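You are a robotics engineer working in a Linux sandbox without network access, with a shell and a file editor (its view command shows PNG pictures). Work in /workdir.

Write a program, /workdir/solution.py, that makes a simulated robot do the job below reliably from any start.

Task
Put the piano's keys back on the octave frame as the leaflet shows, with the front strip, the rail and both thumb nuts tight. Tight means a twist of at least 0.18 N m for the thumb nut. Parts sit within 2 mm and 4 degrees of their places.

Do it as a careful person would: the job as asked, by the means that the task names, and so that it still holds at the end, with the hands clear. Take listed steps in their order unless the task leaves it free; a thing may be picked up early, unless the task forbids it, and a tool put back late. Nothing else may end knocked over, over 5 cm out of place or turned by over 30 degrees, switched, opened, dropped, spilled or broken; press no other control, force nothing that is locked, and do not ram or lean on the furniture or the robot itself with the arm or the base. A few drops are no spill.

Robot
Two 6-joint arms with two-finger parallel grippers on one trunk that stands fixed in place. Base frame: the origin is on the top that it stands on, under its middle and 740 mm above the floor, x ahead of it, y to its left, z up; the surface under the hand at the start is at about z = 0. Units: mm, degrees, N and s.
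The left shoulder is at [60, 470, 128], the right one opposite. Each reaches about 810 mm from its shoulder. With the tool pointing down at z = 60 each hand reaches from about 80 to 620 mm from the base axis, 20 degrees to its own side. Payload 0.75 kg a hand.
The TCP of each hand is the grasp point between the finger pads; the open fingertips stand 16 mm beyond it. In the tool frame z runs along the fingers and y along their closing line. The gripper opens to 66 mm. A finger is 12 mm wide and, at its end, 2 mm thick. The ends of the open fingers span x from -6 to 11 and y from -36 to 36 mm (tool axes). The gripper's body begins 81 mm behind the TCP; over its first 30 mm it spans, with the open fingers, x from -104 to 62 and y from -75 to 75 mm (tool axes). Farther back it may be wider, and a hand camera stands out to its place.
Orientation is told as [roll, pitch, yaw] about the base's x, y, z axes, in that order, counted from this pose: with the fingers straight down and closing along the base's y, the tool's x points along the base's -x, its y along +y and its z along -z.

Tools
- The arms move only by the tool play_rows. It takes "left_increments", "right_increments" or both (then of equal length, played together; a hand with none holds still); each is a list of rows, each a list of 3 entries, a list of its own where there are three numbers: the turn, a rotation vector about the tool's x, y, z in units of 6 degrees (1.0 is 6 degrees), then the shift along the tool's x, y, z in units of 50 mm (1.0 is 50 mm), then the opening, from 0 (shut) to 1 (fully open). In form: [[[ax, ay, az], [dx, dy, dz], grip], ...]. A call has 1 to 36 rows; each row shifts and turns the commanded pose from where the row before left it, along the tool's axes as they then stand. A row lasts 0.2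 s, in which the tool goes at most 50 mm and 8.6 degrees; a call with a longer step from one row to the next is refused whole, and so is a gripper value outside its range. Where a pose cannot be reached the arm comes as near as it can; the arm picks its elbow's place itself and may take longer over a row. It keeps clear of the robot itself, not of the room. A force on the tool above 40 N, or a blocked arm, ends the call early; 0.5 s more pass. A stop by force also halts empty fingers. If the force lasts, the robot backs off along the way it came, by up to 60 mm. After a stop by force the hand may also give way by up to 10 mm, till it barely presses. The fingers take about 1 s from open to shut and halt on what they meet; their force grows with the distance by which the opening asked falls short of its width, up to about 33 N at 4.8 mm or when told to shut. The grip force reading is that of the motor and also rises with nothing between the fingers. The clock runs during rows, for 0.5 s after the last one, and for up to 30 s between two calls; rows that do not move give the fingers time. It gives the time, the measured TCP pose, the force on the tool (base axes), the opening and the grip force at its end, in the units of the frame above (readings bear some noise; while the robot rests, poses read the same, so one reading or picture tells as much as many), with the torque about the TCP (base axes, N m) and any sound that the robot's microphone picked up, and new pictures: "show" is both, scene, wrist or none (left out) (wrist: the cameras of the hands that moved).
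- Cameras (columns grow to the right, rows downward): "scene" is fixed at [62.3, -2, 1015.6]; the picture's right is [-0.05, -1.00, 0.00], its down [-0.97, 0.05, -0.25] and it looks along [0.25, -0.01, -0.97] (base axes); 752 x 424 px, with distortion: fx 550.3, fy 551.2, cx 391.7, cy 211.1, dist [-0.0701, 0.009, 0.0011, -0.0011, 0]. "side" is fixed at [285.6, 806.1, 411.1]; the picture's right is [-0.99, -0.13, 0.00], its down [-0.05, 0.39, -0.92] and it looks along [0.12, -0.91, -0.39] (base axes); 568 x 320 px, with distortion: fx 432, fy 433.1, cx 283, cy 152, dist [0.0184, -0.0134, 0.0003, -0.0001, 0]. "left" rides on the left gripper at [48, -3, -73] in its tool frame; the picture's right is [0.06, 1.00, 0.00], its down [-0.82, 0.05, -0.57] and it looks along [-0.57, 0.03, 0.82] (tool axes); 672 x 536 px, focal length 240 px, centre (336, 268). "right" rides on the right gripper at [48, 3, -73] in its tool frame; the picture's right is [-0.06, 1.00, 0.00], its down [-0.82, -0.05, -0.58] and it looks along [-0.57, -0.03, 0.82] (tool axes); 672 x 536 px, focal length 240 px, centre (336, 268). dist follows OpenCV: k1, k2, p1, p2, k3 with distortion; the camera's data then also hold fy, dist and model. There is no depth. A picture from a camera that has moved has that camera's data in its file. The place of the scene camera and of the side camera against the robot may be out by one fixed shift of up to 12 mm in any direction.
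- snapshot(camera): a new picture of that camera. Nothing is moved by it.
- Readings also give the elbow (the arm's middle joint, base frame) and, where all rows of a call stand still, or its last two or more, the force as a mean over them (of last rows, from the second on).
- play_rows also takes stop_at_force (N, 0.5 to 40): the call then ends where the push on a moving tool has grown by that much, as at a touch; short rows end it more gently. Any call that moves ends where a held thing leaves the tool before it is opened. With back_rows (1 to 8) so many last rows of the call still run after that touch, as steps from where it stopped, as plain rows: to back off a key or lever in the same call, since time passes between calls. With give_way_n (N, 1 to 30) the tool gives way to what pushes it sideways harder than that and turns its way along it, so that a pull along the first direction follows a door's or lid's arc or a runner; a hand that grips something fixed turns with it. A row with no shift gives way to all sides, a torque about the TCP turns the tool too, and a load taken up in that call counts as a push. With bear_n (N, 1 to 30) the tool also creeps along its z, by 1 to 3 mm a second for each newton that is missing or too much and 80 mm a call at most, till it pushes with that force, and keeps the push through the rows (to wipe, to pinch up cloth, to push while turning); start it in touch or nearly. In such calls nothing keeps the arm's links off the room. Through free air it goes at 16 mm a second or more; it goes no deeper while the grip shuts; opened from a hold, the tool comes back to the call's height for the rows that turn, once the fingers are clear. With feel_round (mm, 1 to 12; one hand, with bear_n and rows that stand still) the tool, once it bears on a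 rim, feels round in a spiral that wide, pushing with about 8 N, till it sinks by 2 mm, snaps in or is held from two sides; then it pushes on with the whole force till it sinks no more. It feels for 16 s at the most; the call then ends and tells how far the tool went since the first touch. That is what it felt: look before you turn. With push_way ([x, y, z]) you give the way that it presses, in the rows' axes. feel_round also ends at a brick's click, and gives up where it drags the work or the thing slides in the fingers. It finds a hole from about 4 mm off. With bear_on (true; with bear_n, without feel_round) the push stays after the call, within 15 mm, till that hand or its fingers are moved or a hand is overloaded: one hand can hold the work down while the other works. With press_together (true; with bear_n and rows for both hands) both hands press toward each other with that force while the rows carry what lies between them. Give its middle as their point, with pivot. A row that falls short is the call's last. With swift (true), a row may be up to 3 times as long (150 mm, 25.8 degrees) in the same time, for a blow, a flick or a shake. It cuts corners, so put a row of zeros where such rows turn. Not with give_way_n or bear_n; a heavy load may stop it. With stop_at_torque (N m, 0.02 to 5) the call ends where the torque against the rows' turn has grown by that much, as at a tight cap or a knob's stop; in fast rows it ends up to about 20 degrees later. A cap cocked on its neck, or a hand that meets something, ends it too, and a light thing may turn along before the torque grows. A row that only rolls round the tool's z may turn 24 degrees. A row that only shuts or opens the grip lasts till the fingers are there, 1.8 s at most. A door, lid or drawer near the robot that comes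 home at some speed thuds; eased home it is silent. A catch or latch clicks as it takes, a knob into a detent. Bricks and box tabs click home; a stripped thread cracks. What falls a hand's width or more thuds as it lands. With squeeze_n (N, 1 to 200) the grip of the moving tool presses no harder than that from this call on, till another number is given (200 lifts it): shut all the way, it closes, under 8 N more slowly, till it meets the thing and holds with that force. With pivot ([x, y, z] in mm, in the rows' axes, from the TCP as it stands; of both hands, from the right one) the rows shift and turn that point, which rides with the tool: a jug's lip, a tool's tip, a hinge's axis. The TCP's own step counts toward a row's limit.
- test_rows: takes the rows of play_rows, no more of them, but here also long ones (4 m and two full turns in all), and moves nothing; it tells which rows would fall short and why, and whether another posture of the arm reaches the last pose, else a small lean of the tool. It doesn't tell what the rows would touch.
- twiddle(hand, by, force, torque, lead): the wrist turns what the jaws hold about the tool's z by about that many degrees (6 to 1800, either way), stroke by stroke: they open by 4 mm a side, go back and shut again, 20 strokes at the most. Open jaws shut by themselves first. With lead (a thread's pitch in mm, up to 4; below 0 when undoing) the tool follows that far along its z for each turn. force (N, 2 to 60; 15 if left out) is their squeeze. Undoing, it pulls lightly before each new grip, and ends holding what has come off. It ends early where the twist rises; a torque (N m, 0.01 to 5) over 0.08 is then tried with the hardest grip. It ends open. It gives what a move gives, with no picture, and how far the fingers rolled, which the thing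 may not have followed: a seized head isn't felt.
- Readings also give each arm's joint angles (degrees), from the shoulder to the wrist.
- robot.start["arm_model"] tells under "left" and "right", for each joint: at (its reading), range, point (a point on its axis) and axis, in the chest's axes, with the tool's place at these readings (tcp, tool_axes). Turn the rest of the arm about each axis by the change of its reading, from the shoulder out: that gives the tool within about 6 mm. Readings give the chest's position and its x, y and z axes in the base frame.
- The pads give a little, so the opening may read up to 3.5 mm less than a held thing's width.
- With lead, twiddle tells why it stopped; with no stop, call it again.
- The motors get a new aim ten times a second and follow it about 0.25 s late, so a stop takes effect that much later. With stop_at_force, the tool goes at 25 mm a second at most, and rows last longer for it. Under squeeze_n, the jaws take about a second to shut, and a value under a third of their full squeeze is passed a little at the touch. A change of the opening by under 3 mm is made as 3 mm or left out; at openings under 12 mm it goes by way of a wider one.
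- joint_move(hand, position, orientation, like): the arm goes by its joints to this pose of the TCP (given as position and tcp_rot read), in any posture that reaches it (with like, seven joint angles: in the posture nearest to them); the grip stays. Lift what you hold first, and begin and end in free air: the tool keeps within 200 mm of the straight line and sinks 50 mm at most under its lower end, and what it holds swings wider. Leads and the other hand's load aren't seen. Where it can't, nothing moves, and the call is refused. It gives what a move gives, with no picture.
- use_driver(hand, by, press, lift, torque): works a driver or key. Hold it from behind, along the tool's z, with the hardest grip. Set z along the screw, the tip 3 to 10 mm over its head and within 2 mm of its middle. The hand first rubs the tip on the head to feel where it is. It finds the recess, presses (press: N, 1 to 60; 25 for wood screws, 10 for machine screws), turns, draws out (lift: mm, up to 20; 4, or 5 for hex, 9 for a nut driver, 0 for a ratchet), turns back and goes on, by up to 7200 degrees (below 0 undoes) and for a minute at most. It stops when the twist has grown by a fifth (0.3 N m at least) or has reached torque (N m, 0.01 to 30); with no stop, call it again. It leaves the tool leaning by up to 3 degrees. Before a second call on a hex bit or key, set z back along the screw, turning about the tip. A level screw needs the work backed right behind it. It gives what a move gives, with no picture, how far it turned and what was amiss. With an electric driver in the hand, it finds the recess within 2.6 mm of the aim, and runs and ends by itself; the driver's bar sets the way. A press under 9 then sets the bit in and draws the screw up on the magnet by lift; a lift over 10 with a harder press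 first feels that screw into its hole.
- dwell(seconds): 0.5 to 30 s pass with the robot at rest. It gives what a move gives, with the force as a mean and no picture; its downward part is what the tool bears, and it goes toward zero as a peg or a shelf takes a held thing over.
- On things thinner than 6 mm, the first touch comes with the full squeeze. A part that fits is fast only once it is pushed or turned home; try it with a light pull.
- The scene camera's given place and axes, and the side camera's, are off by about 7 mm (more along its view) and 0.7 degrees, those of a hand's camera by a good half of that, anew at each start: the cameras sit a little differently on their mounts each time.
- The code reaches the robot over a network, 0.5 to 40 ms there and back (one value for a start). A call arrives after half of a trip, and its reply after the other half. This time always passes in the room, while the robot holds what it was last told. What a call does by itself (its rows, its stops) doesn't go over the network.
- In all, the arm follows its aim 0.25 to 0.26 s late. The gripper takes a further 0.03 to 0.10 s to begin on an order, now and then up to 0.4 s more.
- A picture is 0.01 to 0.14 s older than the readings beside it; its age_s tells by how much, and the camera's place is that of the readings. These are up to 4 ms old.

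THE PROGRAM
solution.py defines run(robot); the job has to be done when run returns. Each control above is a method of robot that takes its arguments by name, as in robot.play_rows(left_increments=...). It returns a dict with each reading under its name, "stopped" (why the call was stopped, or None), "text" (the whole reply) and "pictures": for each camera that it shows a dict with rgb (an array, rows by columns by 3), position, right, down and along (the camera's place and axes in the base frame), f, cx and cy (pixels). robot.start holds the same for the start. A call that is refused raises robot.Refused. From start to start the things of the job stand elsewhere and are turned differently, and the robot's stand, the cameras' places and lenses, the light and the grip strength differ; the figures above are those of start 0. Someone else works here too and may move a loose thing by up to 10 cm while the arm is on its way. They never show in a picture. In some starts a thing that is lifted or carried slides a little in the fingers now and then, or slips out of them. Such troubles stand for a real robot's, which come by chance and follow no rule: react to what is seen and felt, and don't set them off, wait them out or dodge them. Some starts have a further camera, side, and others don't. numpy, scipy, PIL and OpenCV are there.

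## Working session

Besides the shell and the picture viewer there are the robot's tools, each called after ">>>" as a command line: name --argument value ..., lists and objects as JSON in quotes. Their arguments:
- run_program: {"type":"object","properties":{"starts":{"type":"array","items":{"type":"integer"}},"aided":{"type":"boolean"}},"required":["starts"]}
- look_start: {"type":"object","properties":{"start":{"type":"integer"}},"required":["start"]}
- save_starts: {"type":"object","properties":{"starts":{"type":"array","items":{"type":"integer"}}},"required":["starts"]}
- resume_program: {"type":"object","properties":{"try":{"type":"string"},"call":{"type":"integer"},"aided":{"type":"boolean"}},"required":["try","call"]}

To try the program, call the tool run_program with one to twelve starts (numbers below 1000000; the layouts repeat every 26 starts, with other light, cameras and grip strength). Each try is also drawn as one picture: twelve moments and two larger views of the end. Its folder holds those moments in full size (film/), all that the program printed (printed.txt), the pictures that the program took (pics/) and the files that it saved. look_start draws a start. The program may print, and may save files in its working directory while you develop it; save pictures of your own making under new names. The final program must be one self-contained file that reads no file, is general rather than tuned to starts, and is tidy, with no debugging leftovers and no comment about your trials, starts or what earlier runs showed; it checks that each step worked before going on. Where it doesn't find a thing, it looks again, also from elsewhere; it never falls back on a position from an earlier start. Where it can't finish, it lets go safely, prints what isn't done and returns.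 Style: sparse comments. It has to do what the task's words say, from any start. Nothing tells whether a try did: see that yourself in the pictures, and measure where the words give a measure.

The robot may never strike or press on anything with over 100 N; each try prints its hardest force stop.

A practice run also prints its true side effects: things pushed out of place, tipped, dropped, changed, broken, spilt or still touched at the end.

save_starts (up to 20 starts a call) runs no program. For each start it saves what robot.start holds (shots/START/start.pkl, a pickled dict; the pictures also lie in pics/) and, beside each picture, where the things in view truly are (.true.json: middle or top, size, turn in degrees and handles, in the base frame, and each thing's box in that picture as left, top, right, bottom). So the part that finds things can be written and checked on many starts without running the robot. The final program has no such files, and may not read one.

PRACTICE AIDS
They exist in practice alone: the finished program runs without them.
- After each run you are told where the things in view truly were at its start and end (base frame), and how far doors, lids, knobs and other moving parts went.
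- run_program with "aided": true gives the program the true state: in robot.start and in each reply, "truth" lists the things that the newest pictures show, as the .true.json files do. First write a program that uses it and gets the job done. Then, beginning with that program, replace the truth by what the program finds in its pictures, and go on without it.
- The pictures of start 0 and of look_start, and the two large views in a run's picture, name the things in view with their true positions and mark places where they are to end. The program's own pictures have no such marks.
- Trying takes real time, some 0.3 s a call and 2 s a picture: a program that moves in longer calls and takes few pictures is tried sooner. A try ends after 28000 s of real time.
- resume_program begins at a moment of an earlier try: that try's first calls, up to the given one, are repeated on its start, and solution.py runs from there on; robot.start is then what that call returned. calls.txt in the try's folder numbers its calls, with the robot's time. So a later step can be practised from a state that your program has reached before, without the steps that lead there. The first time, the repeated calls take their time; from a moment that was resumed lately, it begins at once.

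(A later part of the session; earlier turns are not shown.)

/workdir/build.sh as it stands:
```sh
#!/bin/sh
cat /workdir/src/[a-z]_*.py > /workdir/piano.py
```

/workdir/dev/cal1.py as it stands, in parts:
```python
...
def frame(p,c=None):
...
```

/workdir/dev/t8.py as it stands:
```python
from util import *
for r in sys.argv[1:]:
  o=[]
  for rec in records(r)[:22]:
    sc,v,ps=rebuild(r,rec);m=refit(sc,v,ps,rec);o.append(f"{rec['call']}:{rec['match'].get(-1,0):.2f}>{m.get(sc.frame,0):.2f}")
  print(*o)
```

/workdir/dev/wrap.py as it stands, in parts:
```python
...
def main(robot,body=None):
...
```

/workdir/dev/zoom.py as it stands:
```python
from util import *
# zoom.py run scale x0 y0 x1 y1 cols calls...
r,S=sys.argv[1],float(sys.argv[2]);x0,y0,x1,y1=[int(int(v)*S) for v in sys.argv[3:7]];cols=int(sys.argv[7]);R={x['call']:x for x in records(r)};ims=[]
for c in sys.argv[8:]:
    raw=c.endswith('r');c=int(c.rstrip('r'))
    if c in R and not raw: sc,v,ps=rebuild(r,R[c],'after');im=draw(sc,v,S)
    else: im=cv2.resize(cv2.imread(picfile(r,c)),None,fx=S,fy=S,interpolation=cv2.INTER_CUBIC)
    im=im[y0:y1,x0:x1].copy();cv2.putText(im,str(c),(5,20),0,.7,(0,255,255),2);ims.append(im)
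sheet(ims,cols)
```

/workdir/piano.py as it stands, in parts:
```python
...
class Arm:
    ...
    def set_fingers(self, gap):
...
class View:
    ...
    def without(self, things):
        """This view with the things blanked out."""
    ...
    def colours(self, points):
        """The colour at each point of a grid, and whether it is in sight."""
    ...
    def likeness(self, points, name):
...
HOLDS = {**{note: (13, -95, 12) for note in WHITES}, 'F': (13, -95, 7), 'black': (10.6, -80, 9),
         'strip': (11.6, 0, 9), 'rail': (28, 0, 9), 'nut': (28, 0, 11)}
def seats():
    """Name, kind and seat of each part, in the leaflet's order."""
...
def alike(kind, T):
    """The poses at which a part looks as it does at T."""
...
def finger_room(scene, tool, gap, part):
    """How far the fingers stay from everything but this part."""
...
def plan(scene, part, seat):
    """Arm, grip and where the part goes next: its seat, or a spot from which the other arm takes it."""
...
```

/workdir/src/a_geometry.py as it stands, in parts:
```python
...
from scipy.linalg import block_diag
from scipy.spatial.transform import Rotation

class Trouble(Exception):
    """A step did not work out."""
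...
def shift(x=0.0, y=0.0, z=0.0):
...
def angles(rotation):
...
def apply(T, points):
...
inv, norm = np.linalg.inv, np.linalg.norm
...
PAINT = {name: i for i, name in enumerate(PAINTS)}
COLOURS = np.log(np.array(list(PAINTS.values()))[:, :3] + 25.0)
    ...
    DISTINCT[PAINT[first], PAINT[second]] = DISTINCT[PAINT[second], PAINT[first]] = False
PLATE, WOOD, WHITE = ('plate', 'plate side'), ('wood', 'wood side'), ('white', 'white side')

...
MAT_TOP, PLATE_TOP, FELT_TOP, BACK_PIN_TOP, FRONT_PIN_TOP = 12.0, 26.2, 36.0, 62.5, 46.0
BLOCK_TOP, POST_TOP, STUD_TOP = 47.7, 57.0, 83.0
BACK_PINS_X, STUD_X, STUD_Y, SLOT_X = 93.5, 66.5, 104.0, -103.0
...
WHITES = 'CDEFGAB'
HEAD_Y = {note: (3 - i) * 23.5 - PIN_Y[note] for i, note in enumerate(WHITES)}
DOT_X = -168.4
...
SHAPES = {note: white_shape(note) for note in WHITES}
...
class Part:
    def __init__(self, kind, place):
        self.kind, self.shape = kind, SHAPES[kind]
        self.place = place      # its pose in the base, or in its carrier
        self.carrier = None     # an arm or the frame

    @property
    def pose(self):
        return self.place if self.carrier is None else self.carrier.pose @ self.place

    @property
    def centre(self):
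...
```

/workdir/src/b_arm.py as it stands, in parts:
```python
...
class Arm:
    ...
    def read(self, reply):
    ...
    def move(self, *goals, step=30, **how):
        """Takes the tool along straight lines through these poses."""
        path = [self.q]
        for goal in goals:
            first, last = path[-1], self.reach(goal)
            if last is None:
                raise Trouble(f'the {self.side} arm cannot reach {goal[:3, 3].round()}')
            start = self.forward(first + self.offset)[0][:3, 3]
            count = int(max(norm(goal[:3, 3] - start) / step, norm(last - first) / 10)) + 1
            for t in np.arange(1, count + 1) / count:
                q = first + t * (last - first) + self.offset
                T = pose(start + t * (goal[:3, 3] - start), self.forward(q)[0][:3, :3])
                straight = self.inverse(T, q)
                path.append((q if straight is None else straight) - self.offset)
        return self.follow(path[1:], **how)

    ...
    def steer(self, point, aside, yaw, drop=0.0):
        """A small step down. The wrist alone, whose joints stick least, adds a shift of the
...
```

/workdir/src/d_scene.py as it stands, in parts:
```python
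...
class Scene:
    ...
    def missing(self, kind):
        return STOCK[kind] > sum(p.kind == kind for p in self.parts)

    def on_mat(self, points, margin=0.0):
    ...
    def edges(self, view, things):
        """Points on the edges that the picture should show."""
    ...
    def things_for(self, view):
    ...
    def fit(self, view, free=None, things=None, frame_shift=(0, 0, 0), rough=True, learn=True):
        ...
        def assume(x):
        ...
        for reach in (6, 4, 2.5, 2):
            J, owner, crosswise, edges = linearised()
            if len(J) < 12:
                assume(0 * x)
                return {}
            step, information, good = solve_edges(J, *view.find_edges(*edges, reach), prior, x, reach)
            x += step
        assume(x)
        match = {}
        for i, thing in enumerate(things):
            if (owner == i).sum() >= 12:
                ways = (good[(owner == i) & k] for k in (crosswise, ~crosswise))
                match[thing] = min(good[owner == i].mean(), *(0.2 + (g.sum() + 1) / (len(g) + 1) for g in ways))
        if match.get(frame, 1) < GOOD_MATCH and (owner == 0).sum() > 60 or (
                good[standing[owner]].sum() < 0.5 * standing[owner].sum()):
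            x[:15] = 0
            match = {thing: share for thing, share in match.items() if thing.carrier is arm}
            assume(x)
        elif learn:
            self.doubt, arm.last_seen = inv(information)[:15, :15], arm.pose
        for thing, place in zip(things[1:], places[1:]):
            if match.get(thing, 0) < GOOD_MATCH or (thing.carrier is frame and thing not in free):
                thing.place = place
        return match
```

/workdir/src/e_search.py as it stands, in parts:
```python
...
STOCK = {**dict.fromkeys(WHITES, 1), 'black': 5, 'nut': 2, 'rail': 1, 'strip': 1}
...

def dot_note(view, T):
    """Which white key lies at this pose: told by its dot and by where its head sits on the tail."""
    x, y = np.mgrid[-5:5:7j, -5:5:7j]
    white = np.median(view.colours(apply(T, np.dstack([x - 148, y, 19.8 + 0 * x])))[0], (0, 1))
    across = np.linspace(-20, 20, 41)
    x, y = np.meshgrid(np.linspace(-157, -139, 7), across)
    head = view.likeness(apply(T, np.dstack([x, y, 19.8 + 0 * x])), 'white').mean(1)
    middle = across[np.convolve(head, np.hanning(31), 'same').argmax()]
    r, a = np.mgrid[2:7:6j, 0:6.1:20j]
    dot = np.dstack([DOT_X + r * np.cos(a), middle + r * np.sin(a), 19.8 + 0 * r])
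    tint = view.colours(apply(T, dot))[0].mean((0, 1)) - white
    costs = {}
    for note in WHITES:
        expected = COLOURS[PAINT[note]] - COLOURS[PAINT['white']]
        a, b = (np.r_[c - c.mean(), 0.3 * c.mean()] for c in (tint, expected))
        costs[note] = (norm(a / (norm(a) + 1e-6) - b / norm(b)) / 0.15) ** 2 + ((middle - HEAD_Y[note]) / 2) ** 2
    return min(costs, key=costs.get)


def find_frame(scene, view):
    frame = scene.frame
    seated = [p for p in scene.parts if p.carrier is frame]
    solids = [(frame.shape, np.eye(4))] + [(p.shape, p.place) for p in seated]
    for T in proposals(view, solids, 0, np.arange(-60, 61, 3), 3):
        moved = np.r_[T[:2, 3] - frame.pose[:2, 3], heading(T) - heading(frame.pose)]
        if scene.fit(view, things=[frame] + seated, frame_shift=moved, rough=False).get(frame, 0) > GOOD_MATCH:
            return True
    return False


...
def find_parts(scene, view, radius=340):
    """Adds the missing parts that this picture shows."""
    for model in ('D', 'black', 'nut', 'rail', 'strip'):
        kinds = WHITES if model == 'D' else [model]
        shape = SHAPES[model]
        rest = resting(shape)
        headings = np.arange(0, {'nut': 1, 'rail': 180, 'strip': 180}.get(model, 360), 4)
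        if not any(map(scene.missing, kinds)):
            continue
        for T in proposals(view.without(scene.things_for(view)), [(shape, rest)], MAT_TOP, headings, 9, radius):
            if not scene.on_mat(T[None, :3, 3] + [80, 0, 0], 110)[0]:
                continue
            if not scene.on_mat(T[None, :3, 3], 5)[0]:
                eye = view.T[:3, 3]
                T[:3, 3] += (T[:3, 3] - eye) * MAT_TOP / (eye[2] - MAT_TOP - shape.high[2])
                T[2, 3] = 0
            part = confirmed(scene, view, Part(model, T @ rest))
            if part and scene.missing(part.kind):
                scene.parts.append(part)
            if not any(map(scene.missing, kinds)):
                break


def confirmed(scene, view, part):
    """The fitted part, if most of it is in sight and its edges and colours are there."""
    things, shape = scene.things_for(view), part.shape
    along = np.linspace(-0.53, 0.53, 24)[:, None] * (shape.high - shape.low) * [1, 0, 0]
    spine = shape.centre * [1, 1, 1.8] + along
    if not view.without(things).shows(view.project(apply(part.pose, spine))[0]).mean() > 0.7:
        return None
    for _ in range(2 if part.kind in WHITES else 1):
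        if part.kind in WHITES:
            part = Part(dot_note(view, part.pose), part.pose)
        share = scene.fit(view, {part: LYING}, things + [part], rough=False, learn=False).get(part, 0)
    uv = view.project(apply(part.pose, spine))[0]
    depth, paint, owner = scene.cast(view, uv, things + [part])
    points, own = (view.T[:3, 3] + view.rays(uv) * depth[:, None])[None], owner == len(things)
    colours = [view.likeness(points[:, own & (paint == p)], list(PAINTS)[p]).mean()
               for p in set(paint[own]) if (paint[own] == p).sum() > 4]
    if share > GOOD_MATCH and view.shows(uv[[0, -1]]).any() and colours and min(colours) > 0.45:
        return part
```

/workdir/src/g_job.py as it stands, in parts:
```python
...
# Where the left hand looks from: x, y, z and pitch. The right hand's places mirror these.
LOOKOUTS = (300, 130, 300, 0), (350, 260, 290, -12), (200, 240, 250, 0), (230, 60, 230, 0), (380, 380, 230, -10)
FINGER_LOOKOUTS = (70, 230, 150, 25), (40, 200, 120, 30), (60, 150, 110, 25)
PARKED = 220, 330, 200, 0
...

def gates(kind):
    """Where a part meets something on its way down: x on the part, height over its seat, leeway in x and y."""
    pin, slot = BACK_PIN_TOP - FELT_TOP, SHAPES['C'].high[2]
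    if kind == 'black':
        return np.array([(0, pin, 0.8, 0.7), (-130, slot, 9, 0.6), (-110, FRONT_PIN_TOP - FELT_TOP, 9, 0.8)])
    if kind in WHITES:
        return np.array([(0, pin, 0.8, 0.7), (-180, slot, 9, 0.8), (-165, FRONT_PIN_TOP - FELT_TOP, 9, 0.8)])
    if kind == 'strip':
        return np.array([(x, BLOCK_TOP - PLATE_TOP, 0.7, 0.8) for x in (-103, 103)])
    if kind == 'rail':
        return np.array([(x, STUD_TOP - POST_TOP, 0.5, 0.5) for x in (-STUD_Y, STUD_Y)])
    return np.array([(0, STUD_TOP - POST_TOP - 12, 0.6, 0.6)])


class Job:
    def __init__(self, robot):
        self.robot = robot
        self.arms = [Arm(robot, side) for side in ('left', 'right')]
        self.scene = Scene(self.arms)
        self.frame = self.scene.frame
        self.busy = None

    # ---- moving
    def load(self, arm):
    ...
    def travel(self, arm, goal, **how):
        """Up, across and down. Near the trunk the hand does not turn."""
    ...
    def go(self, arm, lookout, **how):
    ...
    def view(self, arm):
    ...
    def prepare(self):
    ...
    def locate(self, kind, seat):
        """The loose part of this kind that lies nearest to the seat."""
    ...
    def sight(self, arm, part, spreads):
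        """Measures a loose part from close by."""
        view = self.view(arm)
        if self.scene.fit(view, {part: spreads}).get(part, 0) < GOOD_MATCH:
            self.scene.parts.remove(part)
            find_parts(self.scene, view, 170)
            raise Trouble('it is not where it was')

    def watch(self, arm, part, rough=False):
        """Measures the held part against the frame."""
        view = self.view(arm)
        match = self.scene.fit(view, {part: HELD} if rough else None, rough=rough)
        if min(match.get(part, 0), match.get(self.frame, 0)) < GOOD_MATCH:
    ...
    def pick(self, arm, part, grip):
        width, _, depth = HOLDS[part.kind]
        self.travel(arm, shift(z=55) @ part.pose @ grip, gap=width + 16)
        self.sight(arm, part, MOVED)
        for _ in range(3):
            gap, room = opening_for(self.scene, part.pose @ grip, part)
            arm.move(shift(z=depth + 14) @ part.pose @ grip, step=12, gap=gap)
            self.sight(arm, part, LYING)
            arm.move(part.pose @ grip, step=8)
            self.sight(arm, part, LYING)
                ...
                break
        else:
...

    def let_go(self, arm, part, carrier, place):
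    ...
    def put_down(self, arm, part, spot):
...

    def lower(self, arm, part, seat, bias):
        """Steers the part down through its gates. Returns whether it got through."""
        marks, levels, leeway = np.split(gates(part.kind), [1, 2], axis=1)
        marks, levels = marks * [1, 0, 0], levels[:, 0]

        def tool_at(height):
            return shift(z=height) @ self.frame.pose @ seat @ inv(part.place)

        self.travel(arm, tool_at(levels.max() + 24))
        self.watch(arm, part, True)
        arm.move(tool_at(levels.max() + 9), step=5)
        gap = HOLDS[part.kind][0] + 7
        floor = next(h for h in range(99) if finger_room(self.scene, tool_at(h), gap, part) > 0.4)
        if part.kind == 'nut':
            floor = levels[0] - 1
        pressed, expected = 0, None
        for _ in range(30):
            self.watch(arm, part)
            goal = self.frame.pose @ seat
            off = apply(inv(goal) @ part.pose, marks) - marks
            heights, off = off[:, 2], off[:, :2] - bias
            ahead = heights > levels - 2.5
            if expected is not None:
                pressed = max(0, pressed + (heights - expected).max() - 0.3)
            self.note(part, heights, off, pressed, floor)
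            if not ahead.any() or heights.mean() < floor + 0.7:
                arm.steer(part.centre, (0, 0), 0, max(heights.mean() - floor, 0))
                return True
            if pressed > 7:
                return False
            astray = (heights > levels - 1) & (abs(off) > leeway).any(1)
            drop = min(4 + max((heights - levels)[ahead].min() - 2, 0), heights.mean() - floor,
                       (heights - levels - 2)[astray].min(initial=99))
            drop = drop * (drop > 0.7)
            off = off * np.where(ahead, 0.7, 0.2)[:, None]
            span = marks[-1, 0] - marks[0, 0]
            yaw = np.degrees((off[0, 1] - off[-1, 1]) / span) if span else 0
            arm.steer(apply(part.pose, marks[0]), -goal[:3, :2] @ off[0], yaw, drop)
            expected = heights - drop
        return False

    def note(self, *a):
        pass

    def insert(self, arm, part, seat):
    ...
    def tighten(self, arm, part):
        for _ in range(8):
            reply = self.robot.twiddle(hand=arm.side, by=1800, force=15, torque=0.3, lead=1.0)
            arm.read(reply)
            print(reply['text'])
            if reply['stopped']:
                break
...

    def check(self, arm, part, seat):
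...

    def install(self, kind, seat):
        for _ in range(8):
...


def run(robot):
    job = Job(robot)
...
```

```bash
cd /workdir && python - <<'EOF'
def sub(f,*pairs):
    s=open(f).read()
    for a,b in zip(pairs[::2],pairs[1::2]):
        assert a in s,(f,a); s=s.replace(a,b)
    open(f,'w').write(s)
open('dev/sub.py','w').write('''def sub(f,*pairs):
    f='/workdir/'+f;s=open(f).read()
    for a,b in zip(pairs[::2],pairs[1::2]):
        assert a in s,(f,a); s=s.replace(a,b)
    open(f,'w').write(s)
def between(f,a,b,new):
    f='/workdir/'+f;s=open(f).read();i=s.index(a);j=s.index(b,i) if b else len(s)
    open(f,'w').write(s[:i]+new+s[j:])
''')
import sys;sys.path.insert(0,'dev')
from sub import *
sub('src/a_geometry.py',"from scipy.spatial","from scipy.optimize import linear_sum_assignment\nfrom scipy.spatial",
"PLATE, WOOD, WHITE =","BRIGHT = COLOURS.max(1) > np.log(160)\nPLATE, WOOD, WHITE =",
"""        self.kind, self.shape = kind, SHAPES[kind]
""","""        self.kind = kind
""","""        self.carrier = None     # an arm or the frame
""","""        self.carrier = None     # an arm or the frame
        self.misfits = np.zeros(len(WHITES))    # how unlike each white key it has looked

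    @property
    def shape(self):
        return SHAPES[self.kind]
""")
sub('src/b_arm.py',"""            for t in np.arange(1, count + 1) / count:
""","""            shares = np.arange(1, count + 1) / count
            if goal is goals[-1]:
                shares = np.r_[0, shares][:-1]
                shares = np.r_[shares[1:], 1 - (1 - shares[-1]) * np.array([0.6, 0.3, 0.1, 0])]
            for t in shares:
""","these poses.\"\"\"","these poses, and eases into the last.\"\"\"")
between('src/d_scene.py',"        match = {}\n","        elif learn:","""        match, weight = {}, np.where(BRIGHT[edges[2]] | BRIGHT[edges[3]], 1, 0.3)
        for i, thing in enumerate(things):
            its = np.array([t is thing or (t.carrier is thing and t not in free) for t in things])[owner] * weight
            if its.sum() >= 6:
                ways = (0.2 + (good @ (its * k) + 1) / (its @ k + 1) for k in (crosswise, ~crosswise))
                match[thing] = min(good @ its / its.sum(), *ways)
        weight *= standing[owner]
        if good @ weight < 0.55 * weight.sum():
            x[:15] = 0
            match = {thing: share for thing, share in match.items() if thing.carrier is arm}
            assume(x)
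""")
sub('src/d_scene.py',"""        return STOCK[kind] > sum(p.kind == kind for p in self.parts)
""","""        kinds = WHITES if kind in WHITES else [kind]
        return sum(STOCK[k] for k in kinds) > sum(p.kind in kinds for p in self.parts)
""")
between('src/e_search.py',"def dot_note","def find_frame",'''def note_misfits(view, T):
    """How unlike each white key the one at this pose looks: by its dot, and by where its head sits."""
    across = np.linspace(-20, 20, 41)
    x, y = np.meshgrid(np.linspace(-157, -139, 7), across)
    head = view.likeness(apply(T, np.dstack([x, y, 19.8 + 0 * x])), 'white').mean(1)
    middle = across[np.convolve(head, np.hanning(31), 'same').argmax()]
    x, y = np.mgrid[-5:5:7j, -5:5:7j]
    white = np.median(view.colours(apply(T, np.dstack([x - 148, y + middle, 19.8 + 0 * x])))[0], (0, 1))
    r, a = np.mgrid[2:7:6j, 0:6.1:20j]
    dot, shown = view.colours(apply(T, np.dstack([DOT_X + r * np.cos(a), middle + r * np.sin(a), 19.8 + 0 * r])))
    if not shown.all():
        return np.zeros(len(WHITES))
    tints = np.vstack([dot.mean((0, 1)) - white, COLOURS[[PAINT[n] for n in WHITES]] - COLOURS[PAINT['white']]])
    tints = np.c_[tints - tints.mean(1, keepdims=True), 0.3 * tints.mean(1)]
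    tints /= norm(tints, axis=1, keepdims=True) + 1e-6
    misfits = (norm(tints[1:] - tints[0], axis=1) / 0.15) ** 2 + ((middle - np.array([*HEAD_Y.values()])) / 2) ** 2
    return np.minimum(misfits - misfits.min(), 20) * (200 / norm(view.T[:3, 3] - apply(T, [DOT_X, 0, 0]))) ** 3


def name_keys(scene, view):
    """Shares out the free notes among the loose white keys."""
    keys = [p for p in scene.parts if p.kind in WHITES and p.carrier is None]
    free = [i for i, note in enumerate(WHITES) if all(p.kind != note for p in scene.parts if p.carrier)]
    for key in keys:
        others = [thing for thing in scene.things_for(view) if thing is not key]
        key.misfits = 0.8 * key.misfits + note_misfits(view.without(others), key.pose)
    if keys:
        for i, k in zip(*linear_sum_assignment([key.misfits[free] for key in keys])):
            keys[i].kind = WHITES[free[k]]


''')
sub('src/e_search.py',"""        kinds = WHITES if model == 'D' else [model]
""","","if not any(map(scene.missing, kinds)):","if not scene.missing(model):",
"""            if part and scene.missing(part.kind):
""","""            if part:
""","""                break


def confirmed""","""                break
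    name_keys(scene, view)


def confirmed""","""            part = Part(dot_note(view, part.pose), part.pose)
""","""            misfits = note_misfits(view, part.pose)
            if not misfits.any():
                return None
            part.kind = WHITES[misfits.argmin()]
""")
sub('src/g_job.py',"""LOOKOUTS = (300, 130, 300, 0), (350, 260, 290, -12), (200, 240, 250, 0), (230, 60, 230, 0), (380, 380, 230, -10)
""","""LOOKOUTS = (280, 130, 300, 0), (215, 270, 250, 0), (300, 60, 230, 0), (350, 260, 290, -12), (220, 400, 230, 0)
""")
between('src/g_job.py',"def gates","class Job",'''def gates(kind):
    """Where a part meets something on its way down: x on the part, the height over its seat,
    the best y, and the leeway in x and y."""
    back_pin, front_pin, slot = BACK_PIN_TOP - FELT_TOP, FRONT_PIN_TOP - FELT_TOP, SHAPES['C'].high[2]
    if kind == 'black':
        return np.array([(0, back_pin, 0, 0.9, 0.8), (-130, slot, 0, 9, 0.6), (-110, front_pin, 0, 9, 0.8)])
    if kind in WHITES:
        return np.array([(0, back_pin, 0, 0.9, 0.8), (-180, slot, -1.2, 9, 1.7), (-165, front_pin, -0.2, 9, 0.8)])
    if kind == 'strip':
        return np.array([(x, BLOCK_TOP - PLATE_TOP, 0, 0.7, 0.8) for x in (-103, 103)])
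    if kind == 'rail':
        return np.array([(x, STUD_TOP - POST_TOP, 0, 0.5, 0.5) for x in (-STUD_Y, STUD_Y)])
    return np.array([(0, STUD_TOP - POST_TOP - 12, 0, 0.6, 0.6)])


''')
between('src/g_job.py',"    def lower(","    def note(",'''    def lower(self, arm, part, seat, bias):
        """Steers the part down through its gates. Returns whether it got through."""
        table = gates(part.kind)
        marks, levels, aims, leeway = table[:, :1] * [1, 0, 0], table[:, 1], table[:, 2:3] * [0, 1], table[:, 3:]

        def tool_at(height):
            return shift(z=height) @ self.frame.pose @ seat @ inv(part.place)

        def misses():
            off = apply(inv(self.frame.pose @ seat) @ part.pose, marks) - marks
            return off[:, 2], off[:, :2] - aims - bias

        self.travel(arm, tool_at(levels.max() + 24))
        self.watch(arm, part, True)
        for _ in range(3):
            arm.move(tool_at(levels.max() + 24), tool_at(levels.max() + 9), step=12)
            self.watch(arm, part)
            if abs(misses()[1][0]).max() < 2.2:
                break
        gap = HOLDS[part.kind][0] + 7
        floor = next(h for h in range(99) if finger_room(self.scene, tool_at(h), gap, part) > 0.4)
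        if part.kind == 'nut':
            floor = levels[0] - 1
        pressed, held = 0, part.place
        for _ in range(25):
            heights, off = misses()
            ahead = heights > levels - 2.5
            self.note(part, heights, off[[0, -1]].ravel(), pressed, floor)
            if not ahead.any() or heights.mean() < floor + 0.7:
                arm.steer(part.centre, (0, 0), 0, max(heights.mean() - floor, 0))
                return True
            if pressed > 10 or abs(angles(part.place @ inv(held))[1]) > 2:
                return False
            astray = (heights > levels - 1) & (abs(off) > leeway).any(1)
            drop = min(4 + max((heights - levels)[ahead].min() - 2, 0), heights.mean() - floor,
                       (heights - levels - 2)[astray].min(initial=99))
            drop = drop * (drop > 0.7)
            off = off * np.where(ahead, 0.7, 0.2)[:, None]
            span = marks[-1, 0] - marks[0, 0]
            yaw = np.degrees((off[0, 1] - off[-1, 1]) / span) if span else 0
            arm.steer(apply(part.pose, marks[0]), -(self.frame.pose @ seat)[:3, :2] @ off[0], yaw, drop)
            self.watch(arm, part)
            pressed = max(0, pressed + (misses()[0] - heights).mean() + drop - 0.3)
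        return False

''')
sub('src/g_job.py',"""            raise Trouble('it is not where it was')
""","""            raise Trouble('it is not where it was')
        kind = part.kind
        name_keys(self.scene, view)
        if part.kind != kind:
            raise Trouble('it is another key')
""","""            arm.move(shift(z=depth + 14) @ part.pose @ grip, step=12, gap=gap)
""","""            arm.move(*(shift(z=depth + z) @ part.pose @ grip for z in (30, 14)), gap=gap)
""","arm.move(part.pose @ grip, step=8)","arm.move(shift(z=depth + 14) @ part.pose @ grip, part.pose @ grip, step=12)")
EOF
./build.sh; python dev/t8.py 015_0 016_1 016_13 | cut -c1-400; python dev/t4.py 2>&1 | grep -A0 missing | cut -c1-150
```

```text
5:0.45>0.92 5:0.46>0.00 5:0.45>0.00 5:0.45>0.00 7:0.51>0.55 12:0.46>0.00 12:0.46>0.00 12:0.46>0.00 12:0.47>0.00 14:0.44>0.00 17:0.00>0.00 17:0.00>0.00 17:0.00>0.00 20:0.00>0.00 20:0.00>0.00 20:0.00>0.00 20:0.00>0.00 23:0.00>0.00 23:0.00>0.00 23:0.00>0.00 23:0.00>0.00 26:0.00>0.00
5:0.93>0.96 7:0.72>0.68 12:0.74>0.76 14:0.94>0.93 17:0.78>0.85 20:0.71>0.83 23:0.74>0.84 26:0.83>0.89 29:0.00>0.56 32:0.95>0.95 35:0.84>0.93 38:0.88>0.94 41:0.64>0.80 44:0.95>0.94
5:0.95>0.97 7:0.92>0.91 12:0.98>0.98 14:0.96>0.96 17:0.00>0.00 19:0.00>0.00 21:0.00>0.00 24:0.95>0.97 26:0.97>0.98 28:0.97>0.97 30:0.99>0.99 32:0.97>0.97 34:0.97>0.98 36:0.97>0.97 40:0.95>0.96 43:0.69>0.67 45:0.63>0.61 47:0.00>0.50 51:0.74>0.87 54:0.93>0.96 57:0.69>0.67 59:0.63>0.63
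   missing [] frame off [-1.53  0.95  0.00] 1.9 errs [ 3  3 49  3  2  3  1  2  2  2  4  1  1  2  4  4] mat [37.46 -1.19] [164.88 389.10]
--
   missing [] frame off [-4.19  8.07  0.00] 1.1 errs [ 3  4  3  1  3  1  2  1  1  1  1  4  0  1  3 66] mat [43.79  1.32] [169.02 393.57]
--
   missing ['nut'] frame off [1.18 8.79 0.00] 0.0 errs [1 1 1 2 2 2 1 1 1 0 1 1 1 1 0] mat [40.31  0.21] [165.18 388.64]
--
   missing ['nut'] frame off [3.17 0.77 0.00] -0.0 errs [1 0 3 1 1 1 1 1 1 1 1 1 2 1 1] mat [38.86 -1.56] [165.47 387.82]
--
   missing [] frame off [-1.32  6.11  0.00] 0.2 errs [ 1  2  2  3  3  1  2  0  1  1  3  1  1  1  2 66] mat [36.71 -2.20] [162.71 386.05]
--
   missing [] frame off [-0.28 -0.14  0.00] 1.7 errs [ 2  2  1  1  1  1 65  0  0  1  1  1  1  1  2  1] mat [38.73  2.25] [165.33 390.20]
--
   missing [] frame off [-7.00  0.38  0.00] -1.0 errs [ 1  1  0  1  1  1 64  1  1  1  0  0  2  1  2  1] mat [37.99 -2.15] [163.45 387.80]
--
   missing [] frame off [-0.26  1.90  0.00] 0.2 errs [ 3  2  9  3  4  3 64  4  1  1  2  4  2  3  1  1] mat [41.00 -0.81] [166.32 388.92]
```

```bash
cd /workdir && python dev/zoom.py 016_1 2.2 0 0 672 230 1 7 12 23
```

```text
(no output)
```

View /workdir/tmp/a.jpg

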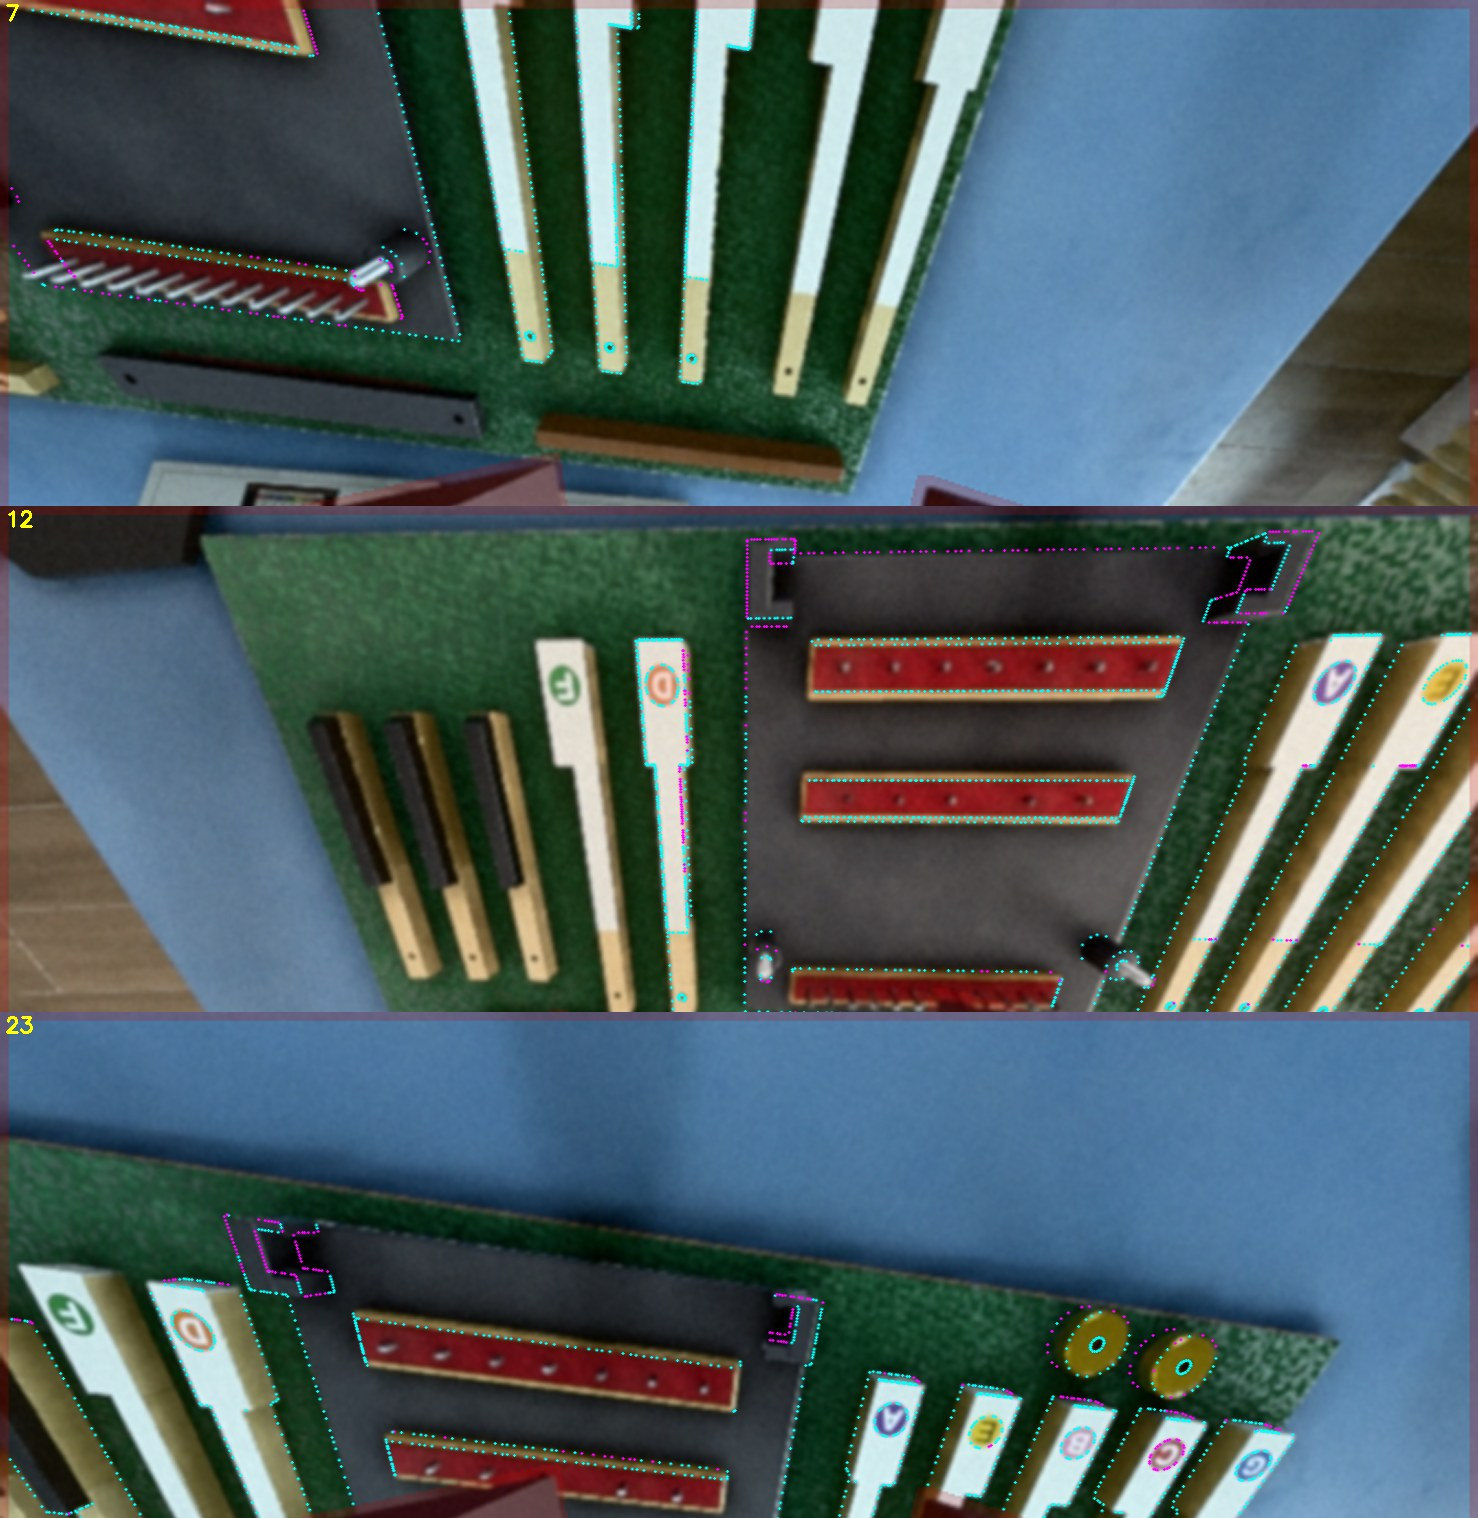

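```bash
cd /workdir && python - <<'EOF'
import sys;sys.path.insert(0,'dev')
from sub import *
between('src/g_job.py',"    def install(","def run(",'''    def advance(self, kind, seat):
        """Takes a part of this kind one step nearer to the seat. Returns whether it is there."""
        part = self.locate(kind, seat)
        arm, grip, goal, final = plan(self.scene, part, seat)
        self.pick(arm, part, grip)
        if not final:
            self.put_down(arm, part, goal)
            return False
        seat = min(alike(kind, seat), key=lambda T: norm(self.frame.pose @ T - goal))
        self.insert(arm, part, seat)
        if kind == 'nut':
            self.tighten(arm, part)
        self.let_go(arm, part, self.frame, seat)
        self.check(arm, part, seat)
        return True

    def recover(self):
        arm = self.busy
        part = self.load(arm)
        if part and arm.gap < HOLDS[part.kind][0] - 4:
            self.scene.parts.remove(part)
        elif part:
            raise Trouble('still holding')
        if arm.opening == 0:
            arm.set_fingers(arm.gap + 8)

    def install(self, kind, seat):
        for _ in range(6):
            try:
                if self.advance(kind, seat):
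                    return
            except Trouble as trouble:
                if 'nowhere' in str(trouble) or 'in its seat' in str(trouble):
                    raise
                self.recover()
        raise Trouble('too many tries')


''')
sub('src/g_job.py',"            print(reply['text'])\n","","for _ in range(8):\n            reply","for _ in range(4):\n            reply")
EOF
./build.sh; cat > solution.py <<'EOF'
import sys,os;sys.path.insert(0,'/workdir/dev')
from wrap import *
def body(robot):
    job=Job(robot);job.prepare();n=int(os.getcwd().split('start')[-1])
    for name,kind,seat in seats()[:12] if n in(1,13) else seats()[12:]: job.install(kind,seat)
    job.go(job.busy,PARKED)
def run(robot): main(robot,body)
EOF
```

```text
(no output)
```

>>> run_program --starts '[1,13,0,10]'

```text
start 1: the program ran to its end; ended at 361 s after 290 calls; force stops 0; side effects: none; picture: runs/017_start1/film.png
truly, at the start (base frame, mm): octave frame middle [302.0, -30.0, 48.0], turned -93.0 degrees; red-dot key middle [338.0, 284.0, 22.0], turned -93.0 degrees; black piano key middle [307.0, -288.0, 28.0], turned -93.0 degrees; orange-dot key middle [311.0, -190.0, 22.0], turned -93.0 degrees; black piano key middle [304.0, -330.0, 28.0], turned -93.0 degrees; yellow-dot key middle [332.0, 184.0, 22.0], turned -93.0 degrees; green-dot key middle [309.0, -240.0, 22.0], turned -93.0 degrees; black piano key middle [302.0, -372.0, 28.0], turned -93.0 degrees; blue-dot key middle [341.0, 334.0, 22.0], turned -93.0 degrees; black piano key middle [426.0, -281.0, 28.0], turned -3.0 degrees; purple-dot key middle [330.0, 134.0, 22.0], turned -93.0 degrees; black piano key middle [468.0, -283.0, 28.0], turned -3.0 degrees; pink-dot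 key middle [335.0, 234.0, 22.0], turned -93.0 degrees; front strip middle [485.0, 226.0, 25.0], turned -93.0 degrees; key rail middle [470.0, -39.0, 19.0], turned -93.0 degrees; thumb nut middle [212.0, 276.0, 21.0], turned -93.0 degrees
truly, at the end (base frame, mm): octave frame middle [302.0, -30.0, 48.0], turned -93.0 degrees; red-dot key middle [314.0, 40.0, 46.0], turned -93.0 degrees; black piano key middle [307.0, -288.0, 28.0], turned -93.0 degrees; orange-dot key middle [313.0, 17.0, 46.0], turned -93.0 degrees; black piano key middle [304.0, -330.0, 28.0], turned -93.0 degrees; yellow-dot key middle [311.0, -7.0, 46.0], turned -93.0 degrees; green-dot key middle [310.0, -30.0, 46.0], turned -93.0 degrees; black piano key middle [302.0, -372.0, 28.0], turned -93.0 degrees; blue-dot key middle [309.0, -54.0, 46.0], turned -93.0 degrees; black piano key middle [426.0, -281.0, 28.0], turned -3.0 degrees; purple-dot key middle [308.0, -77.0, 46.0], turned -93.0 degrees; black piano key middle [468.0, -283.0, 28.0], turned -3.0 degrees; pink-dot key middle [335.0, 234.0, 22.0], turned -93.0 degrees; front strip middle [485.0, 226.0, 25.0], turned -93.0 degrees; key rail middle [470.0, -39.0, 19.0], turned -93.0 degrees; thumb nut middle [212.0, 276.0, 21.0], turned -93.0 degrees
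       ~~^^^^^^^^^^^^
  File "/workdir/piano.py", line 1168, in check
    raise Trouble('it is not in its seat')
piano.Trouble: it is not in its seat

ssss|C pLLc|D pLc|E pLc|F pLc|G pdp<198:the fingers do not get round it>RpLc|A pdpLc<290:it is not in its seat> calls 290 t 361 real 687

start 13: the program ran to its end; ended at 459 s after 342 calls; force stops 0; side effects: none; picture: runs/017_start13/film.png
truly, at the start (base frame, mm): octave frame middle [266.0, 24.0, 48.0], turned -96.0 degrees; red-dot key middle [316.0, 336.0, 22.0], turned -96.0 degrees; black piano key middle [259.0, -235.0, 28.0], turned -96.0 degrees; orange-dot key middle [268.0, -137.0, 22.0], turned -96.0 degrees; black piano key middle [255.0, -276.0, 28.0], turned -96.0 degrees; yellow-dot key middle [306.0, 236.0, 22.0], turned -96.0 degrees; green-dot key middle [263.0, -187.0, 22.0], turned -96.0 degrees; black piano key middle [251.0, -318.0, 28.0], turned -96.0 degrees; blue-dot key middle [321.0, 385.0, 22.0], turned -96.0 degrees; black piano key middle [379.0, -233.0, 28.0], turned -6.0 degrees; purple-dot key middle [301.0, 186.0, 22.0], turned -96.0 degrees; black piano key middle [421.0, -237.0, 28.0], turned -6.0 degrees; pink-dot key middle [311.0, 286.0, 22.0], turned -96.0 degrees; front strip middle [460.0, 271.0, 25.0], turned -96.0 degrees; key rail middle [433.0, 7.0, 19.0], turned -96.0 degrees; thumb nut middle [190.0, 333.0, 21.0], turned -96.0 degrees
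truly, at the end (base frame, mm): octave frame middle [266.0, 24.0, 48.0], turned -96.0 degrees; red-dot key middle [281.0, 93.0, 46.0], turned -96.0 degrees; black piano key middle [111.0, -19.0, 16.0], turned 174.0 degrees; orange-dot key middle [279.0, 70.0, 46.0], turned -96.0 degrees; black piano key middle [255.0, -276.0, 28.0], turned -96.0 degrees; yellow-dot key middle [276.0, 47.0, 46.0], turned -96.0 degrees; green-dot key middle [274.0, 23.0, 46.0], turned -96.0 degrees; black piano key middle [251.0, -318.0, 28.0], turned -96.0 degrees; blue-dot key middle [271.0, 0.0, 46.0], turned -96.0 degrees; black piano key middle [379.0, -233.0, 28.0], turned -6.0 degrees; purple-dot key middle [269.0, -24.0, 46.0], turned -96.0 degrees; black piano key middle [421.0, -237.0, 28.0], turned -6.0 degrees; pink-dot key middle [267.0, -47.0, 46.0], turned -96.0 degrees; front strip middle [460.0, 271.0, 25.0], turned -96.0 degrees; key rail middle [433.0, 7.0, 19.0], turned -96.0 degrees; thumb nut middle [190.0, 333.0, 21.0], turned -96.0 degrees
k)
                ~~^^^^^^^^^^^^
  File "/workdir/piano.py", line 1206, in install
    raise Trouble('too many tries')
piano.Trouble: too many tries

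ssss|C pLc|D pdp<69:the fingers do not get round it>RpLc|E pLc|F pLc|G pLc|A pLc|B pLc|black pdp<286:the fingers do not get round it>Rp<300:the fingers do not get round it>Rp<314:the fingers do not get round it>Rp<328:the fingers do not get round it>Rp<342:the fingers do not get round it>R<342:too many tries> calls 342 t 459 real 833

start 0: the program ran to its end; ended at 60 s after 25 calls; force stops 0; side effects: key slip is still touched; picture: runs/017_start0/film.png
truly, at the start (base frame, mm): octave frame middle [302.0, -34.0, 48.0], turned -89.0 degrees; red-dot key middle [312.0, 281.0, 22.0], turned -89.0 degrees; black piano key middle [327.0, -292.0, 28.0], turned -89.0 degrees; orange-dot key middle [324.0, -194.0, 22.0], turned -89.0 degrees; black piano key middle [328.0, -334.0, 28.0], turned -89.0 degrees; yellow-dot key middle [315.0, 181.0, 22.0], turned -89.0 degrees; green-dot key middle [325.0, -244.0, 22.0], turned -89.0 degrees; black piano key middle [329.0, -376.0, 28.0], turned -89.0 degrees; blue-dot key middle [311.0, 331.0, 22.0], turned -89.0 degrees; black piano key middle [446.0, -275.0, 28.0], turned 1.0 degrees; purple-dot key middle [316.0, 131.0, 22.0], turned -89.0 degrees; black piano key middle [488.0, -274.0, 28.0], turned 1.0 degrees; pink-dot key middle [314.0, 231.0, 22.0], turned -89.0 degrees; front strip middle [464.0, 234.0, 25.0], turned -89.0 degrees; key rail middle [470.0, -30.0, 19.0], turned -89.0 degrees; thumb nut middle [188.0, 263.0, 21.0], turned -89.0 degrees
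truly, at the end (base frame, mm): octave frame middle [302.0, -34.0, 48.0], turned -89.0 degrees; red-dot key middle [312.0, 281.0, 22.0], turned -89.0 degrees; black piano key middle [327.0, -292.0, 28.0], turned -89.0 degrees; orange-dot key middle [324.0, -194.0, 22.0], turned -89.0 degrees; black piano key middle [328.0, -334.0, 28.0], turned -89.0 degrees; yellow-dot key middle [315.0, 181.0, 22.0], turned -89.0 degrees; green-dot key middle [325.0, -244.0, 22.0], turned -89.0 degrees; black piano key middle [329.0, -376.0, 28.0], turned -89.0 degrees; blue-dot key middle [311.0, 331.0, 22.0], turned -89.0 degrees; black piano key middle [446.0, -275.0, 28.0], turned 1.0 degrees; purple-dot key middle [316.0, 131.0, 22.0], turned -89.0 degrees; black piano key middle [488.0, -274.0, 28.0], turned 1.0 degrees; pink-dot key middle [314.0, 231.0, 22.0], turned -89.0 degrees; front strip middle [200.0, -45.0, 85.0], turned 92.0 degrees; key rail middle [470.0, -30.0, 19.0], turned -89.0 degrees; thumb nut middle [188.0, 263.0, 21.0], turned -89.0 degrees
**k)
                ~~^^^^^^^^^^^^
  File "/workdir/piano.py", line 1193, in recover
    raise Trouble('still holding')
piano.Trouble: still holding

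ssss|strip pL<25:the frame is not where it was>R<25:still holding> calls 25 t 60 real 82

start 10: the program ran to its end; ended at 100 s after 42 calls; force stops 0; side effects: key slip is still touched; picture: runs/017_start10/film.png
truly, at the start (base frame, mm): octave frame middle [294.0, 91.0, 48.0], turned -93.0 degrees; red-dot key middle [331.0, 404.0, 22.0], turned -93.0 degrees; black piano key middle [297.0, -168.0, 28.0], turned -93.0 degrees; orange-dot key middle [302.0, -70.0, 22.0], turned -93.0 degrees; black piano key middle [294.0, -210.0, 28.0], turned -93.0 degrees; yellow-dot key middle [324.0, 305.0, 22.0], turned -93.0 degrees; green-dot key middle [299.0, -120.0, 22.0], turned -93.0 degrees; black piano key middle [292.0, -252.0, 28.0], turned -93.0 degrees; blue-dot key middle [334.0, 454.0, 22.0], turned -93.0 degrees; black piano key middle [417.0, -161.0, 28.0], turned -3.0 degrees; purple-dot key middle [321.0, 255.0, 22.0], turned -93.0 degrees; black piano key middle [459.0, -163.0, 28.0], turned -3.0 degrees; pink-dot key middle [327.0, 354.0, 22.0], turned -93.0 degrees; front strip middle [477.0, 345.0, 25.0], turned -93.0 degrees; key rail middle [461.0, 81.0, 19.0], turned -93.0 degrees; thumb nut middle [205.0, 397.0, 21.0], turned -93.0 degrees
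truly, at the end (base frame, mm): octave frame middle [294.0, 91.0, 48.0], turned -93.0 degrees; red-dot key middle [331.0, 404.0, 22.0], turned -93.0 degrees; black piano key middle [297.0, -168.0, 28.0], turned -93.0 degrees; orange-dot key middle [302.0, -70.0, 22.0], turned -93.0 degrees; black piano key middle [294.0, -210.0, 28.0], turned -93.0 degrees; yellow-dot key middle [324.0, 305.0, 22.0], turned -93.0 degrees; green-dot key middle [299.0, -120.0, 22.0], turned -93.0 degrees; black piano key middle [292.0, -252.0, 28.0], turned -93.0 degrees; blue-dot key middle [334.0, 454.0, 22.0], turned -93.0 degrees; black piano key middle [417.0, -161.0, 28.0], turned -3.0 degrees; purple-dot key middle [321.0, 255.0, 22.0], turned -93.0 degrees; black piano key middle [459.0, -163.0, 28.0], turned -3.0 degrees; pink-dot key middle [327.0, 354.0, 22.0], turned -93.0 degrees; front strip middle [191.0, 78.0, 82.0], turned -93.0 degrees; key rail middle [461.0, 81.0, 19.0], turned -93.0 degrees; thumb nut middle [205.0, 397.0, 21.0], turned -93.0 degrees
**k)
                ~~^^^^^^^^^^^^
  File "/workdir/piano.py", line 1193, in recover
    raise Trouble('still holding')
piano.Trouble: still holding

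ssss|strip sssp<25:it is not where it was>RssspL<42:the frame is not where it was>R<42:still holding> calls 42 t 100 real 126
```

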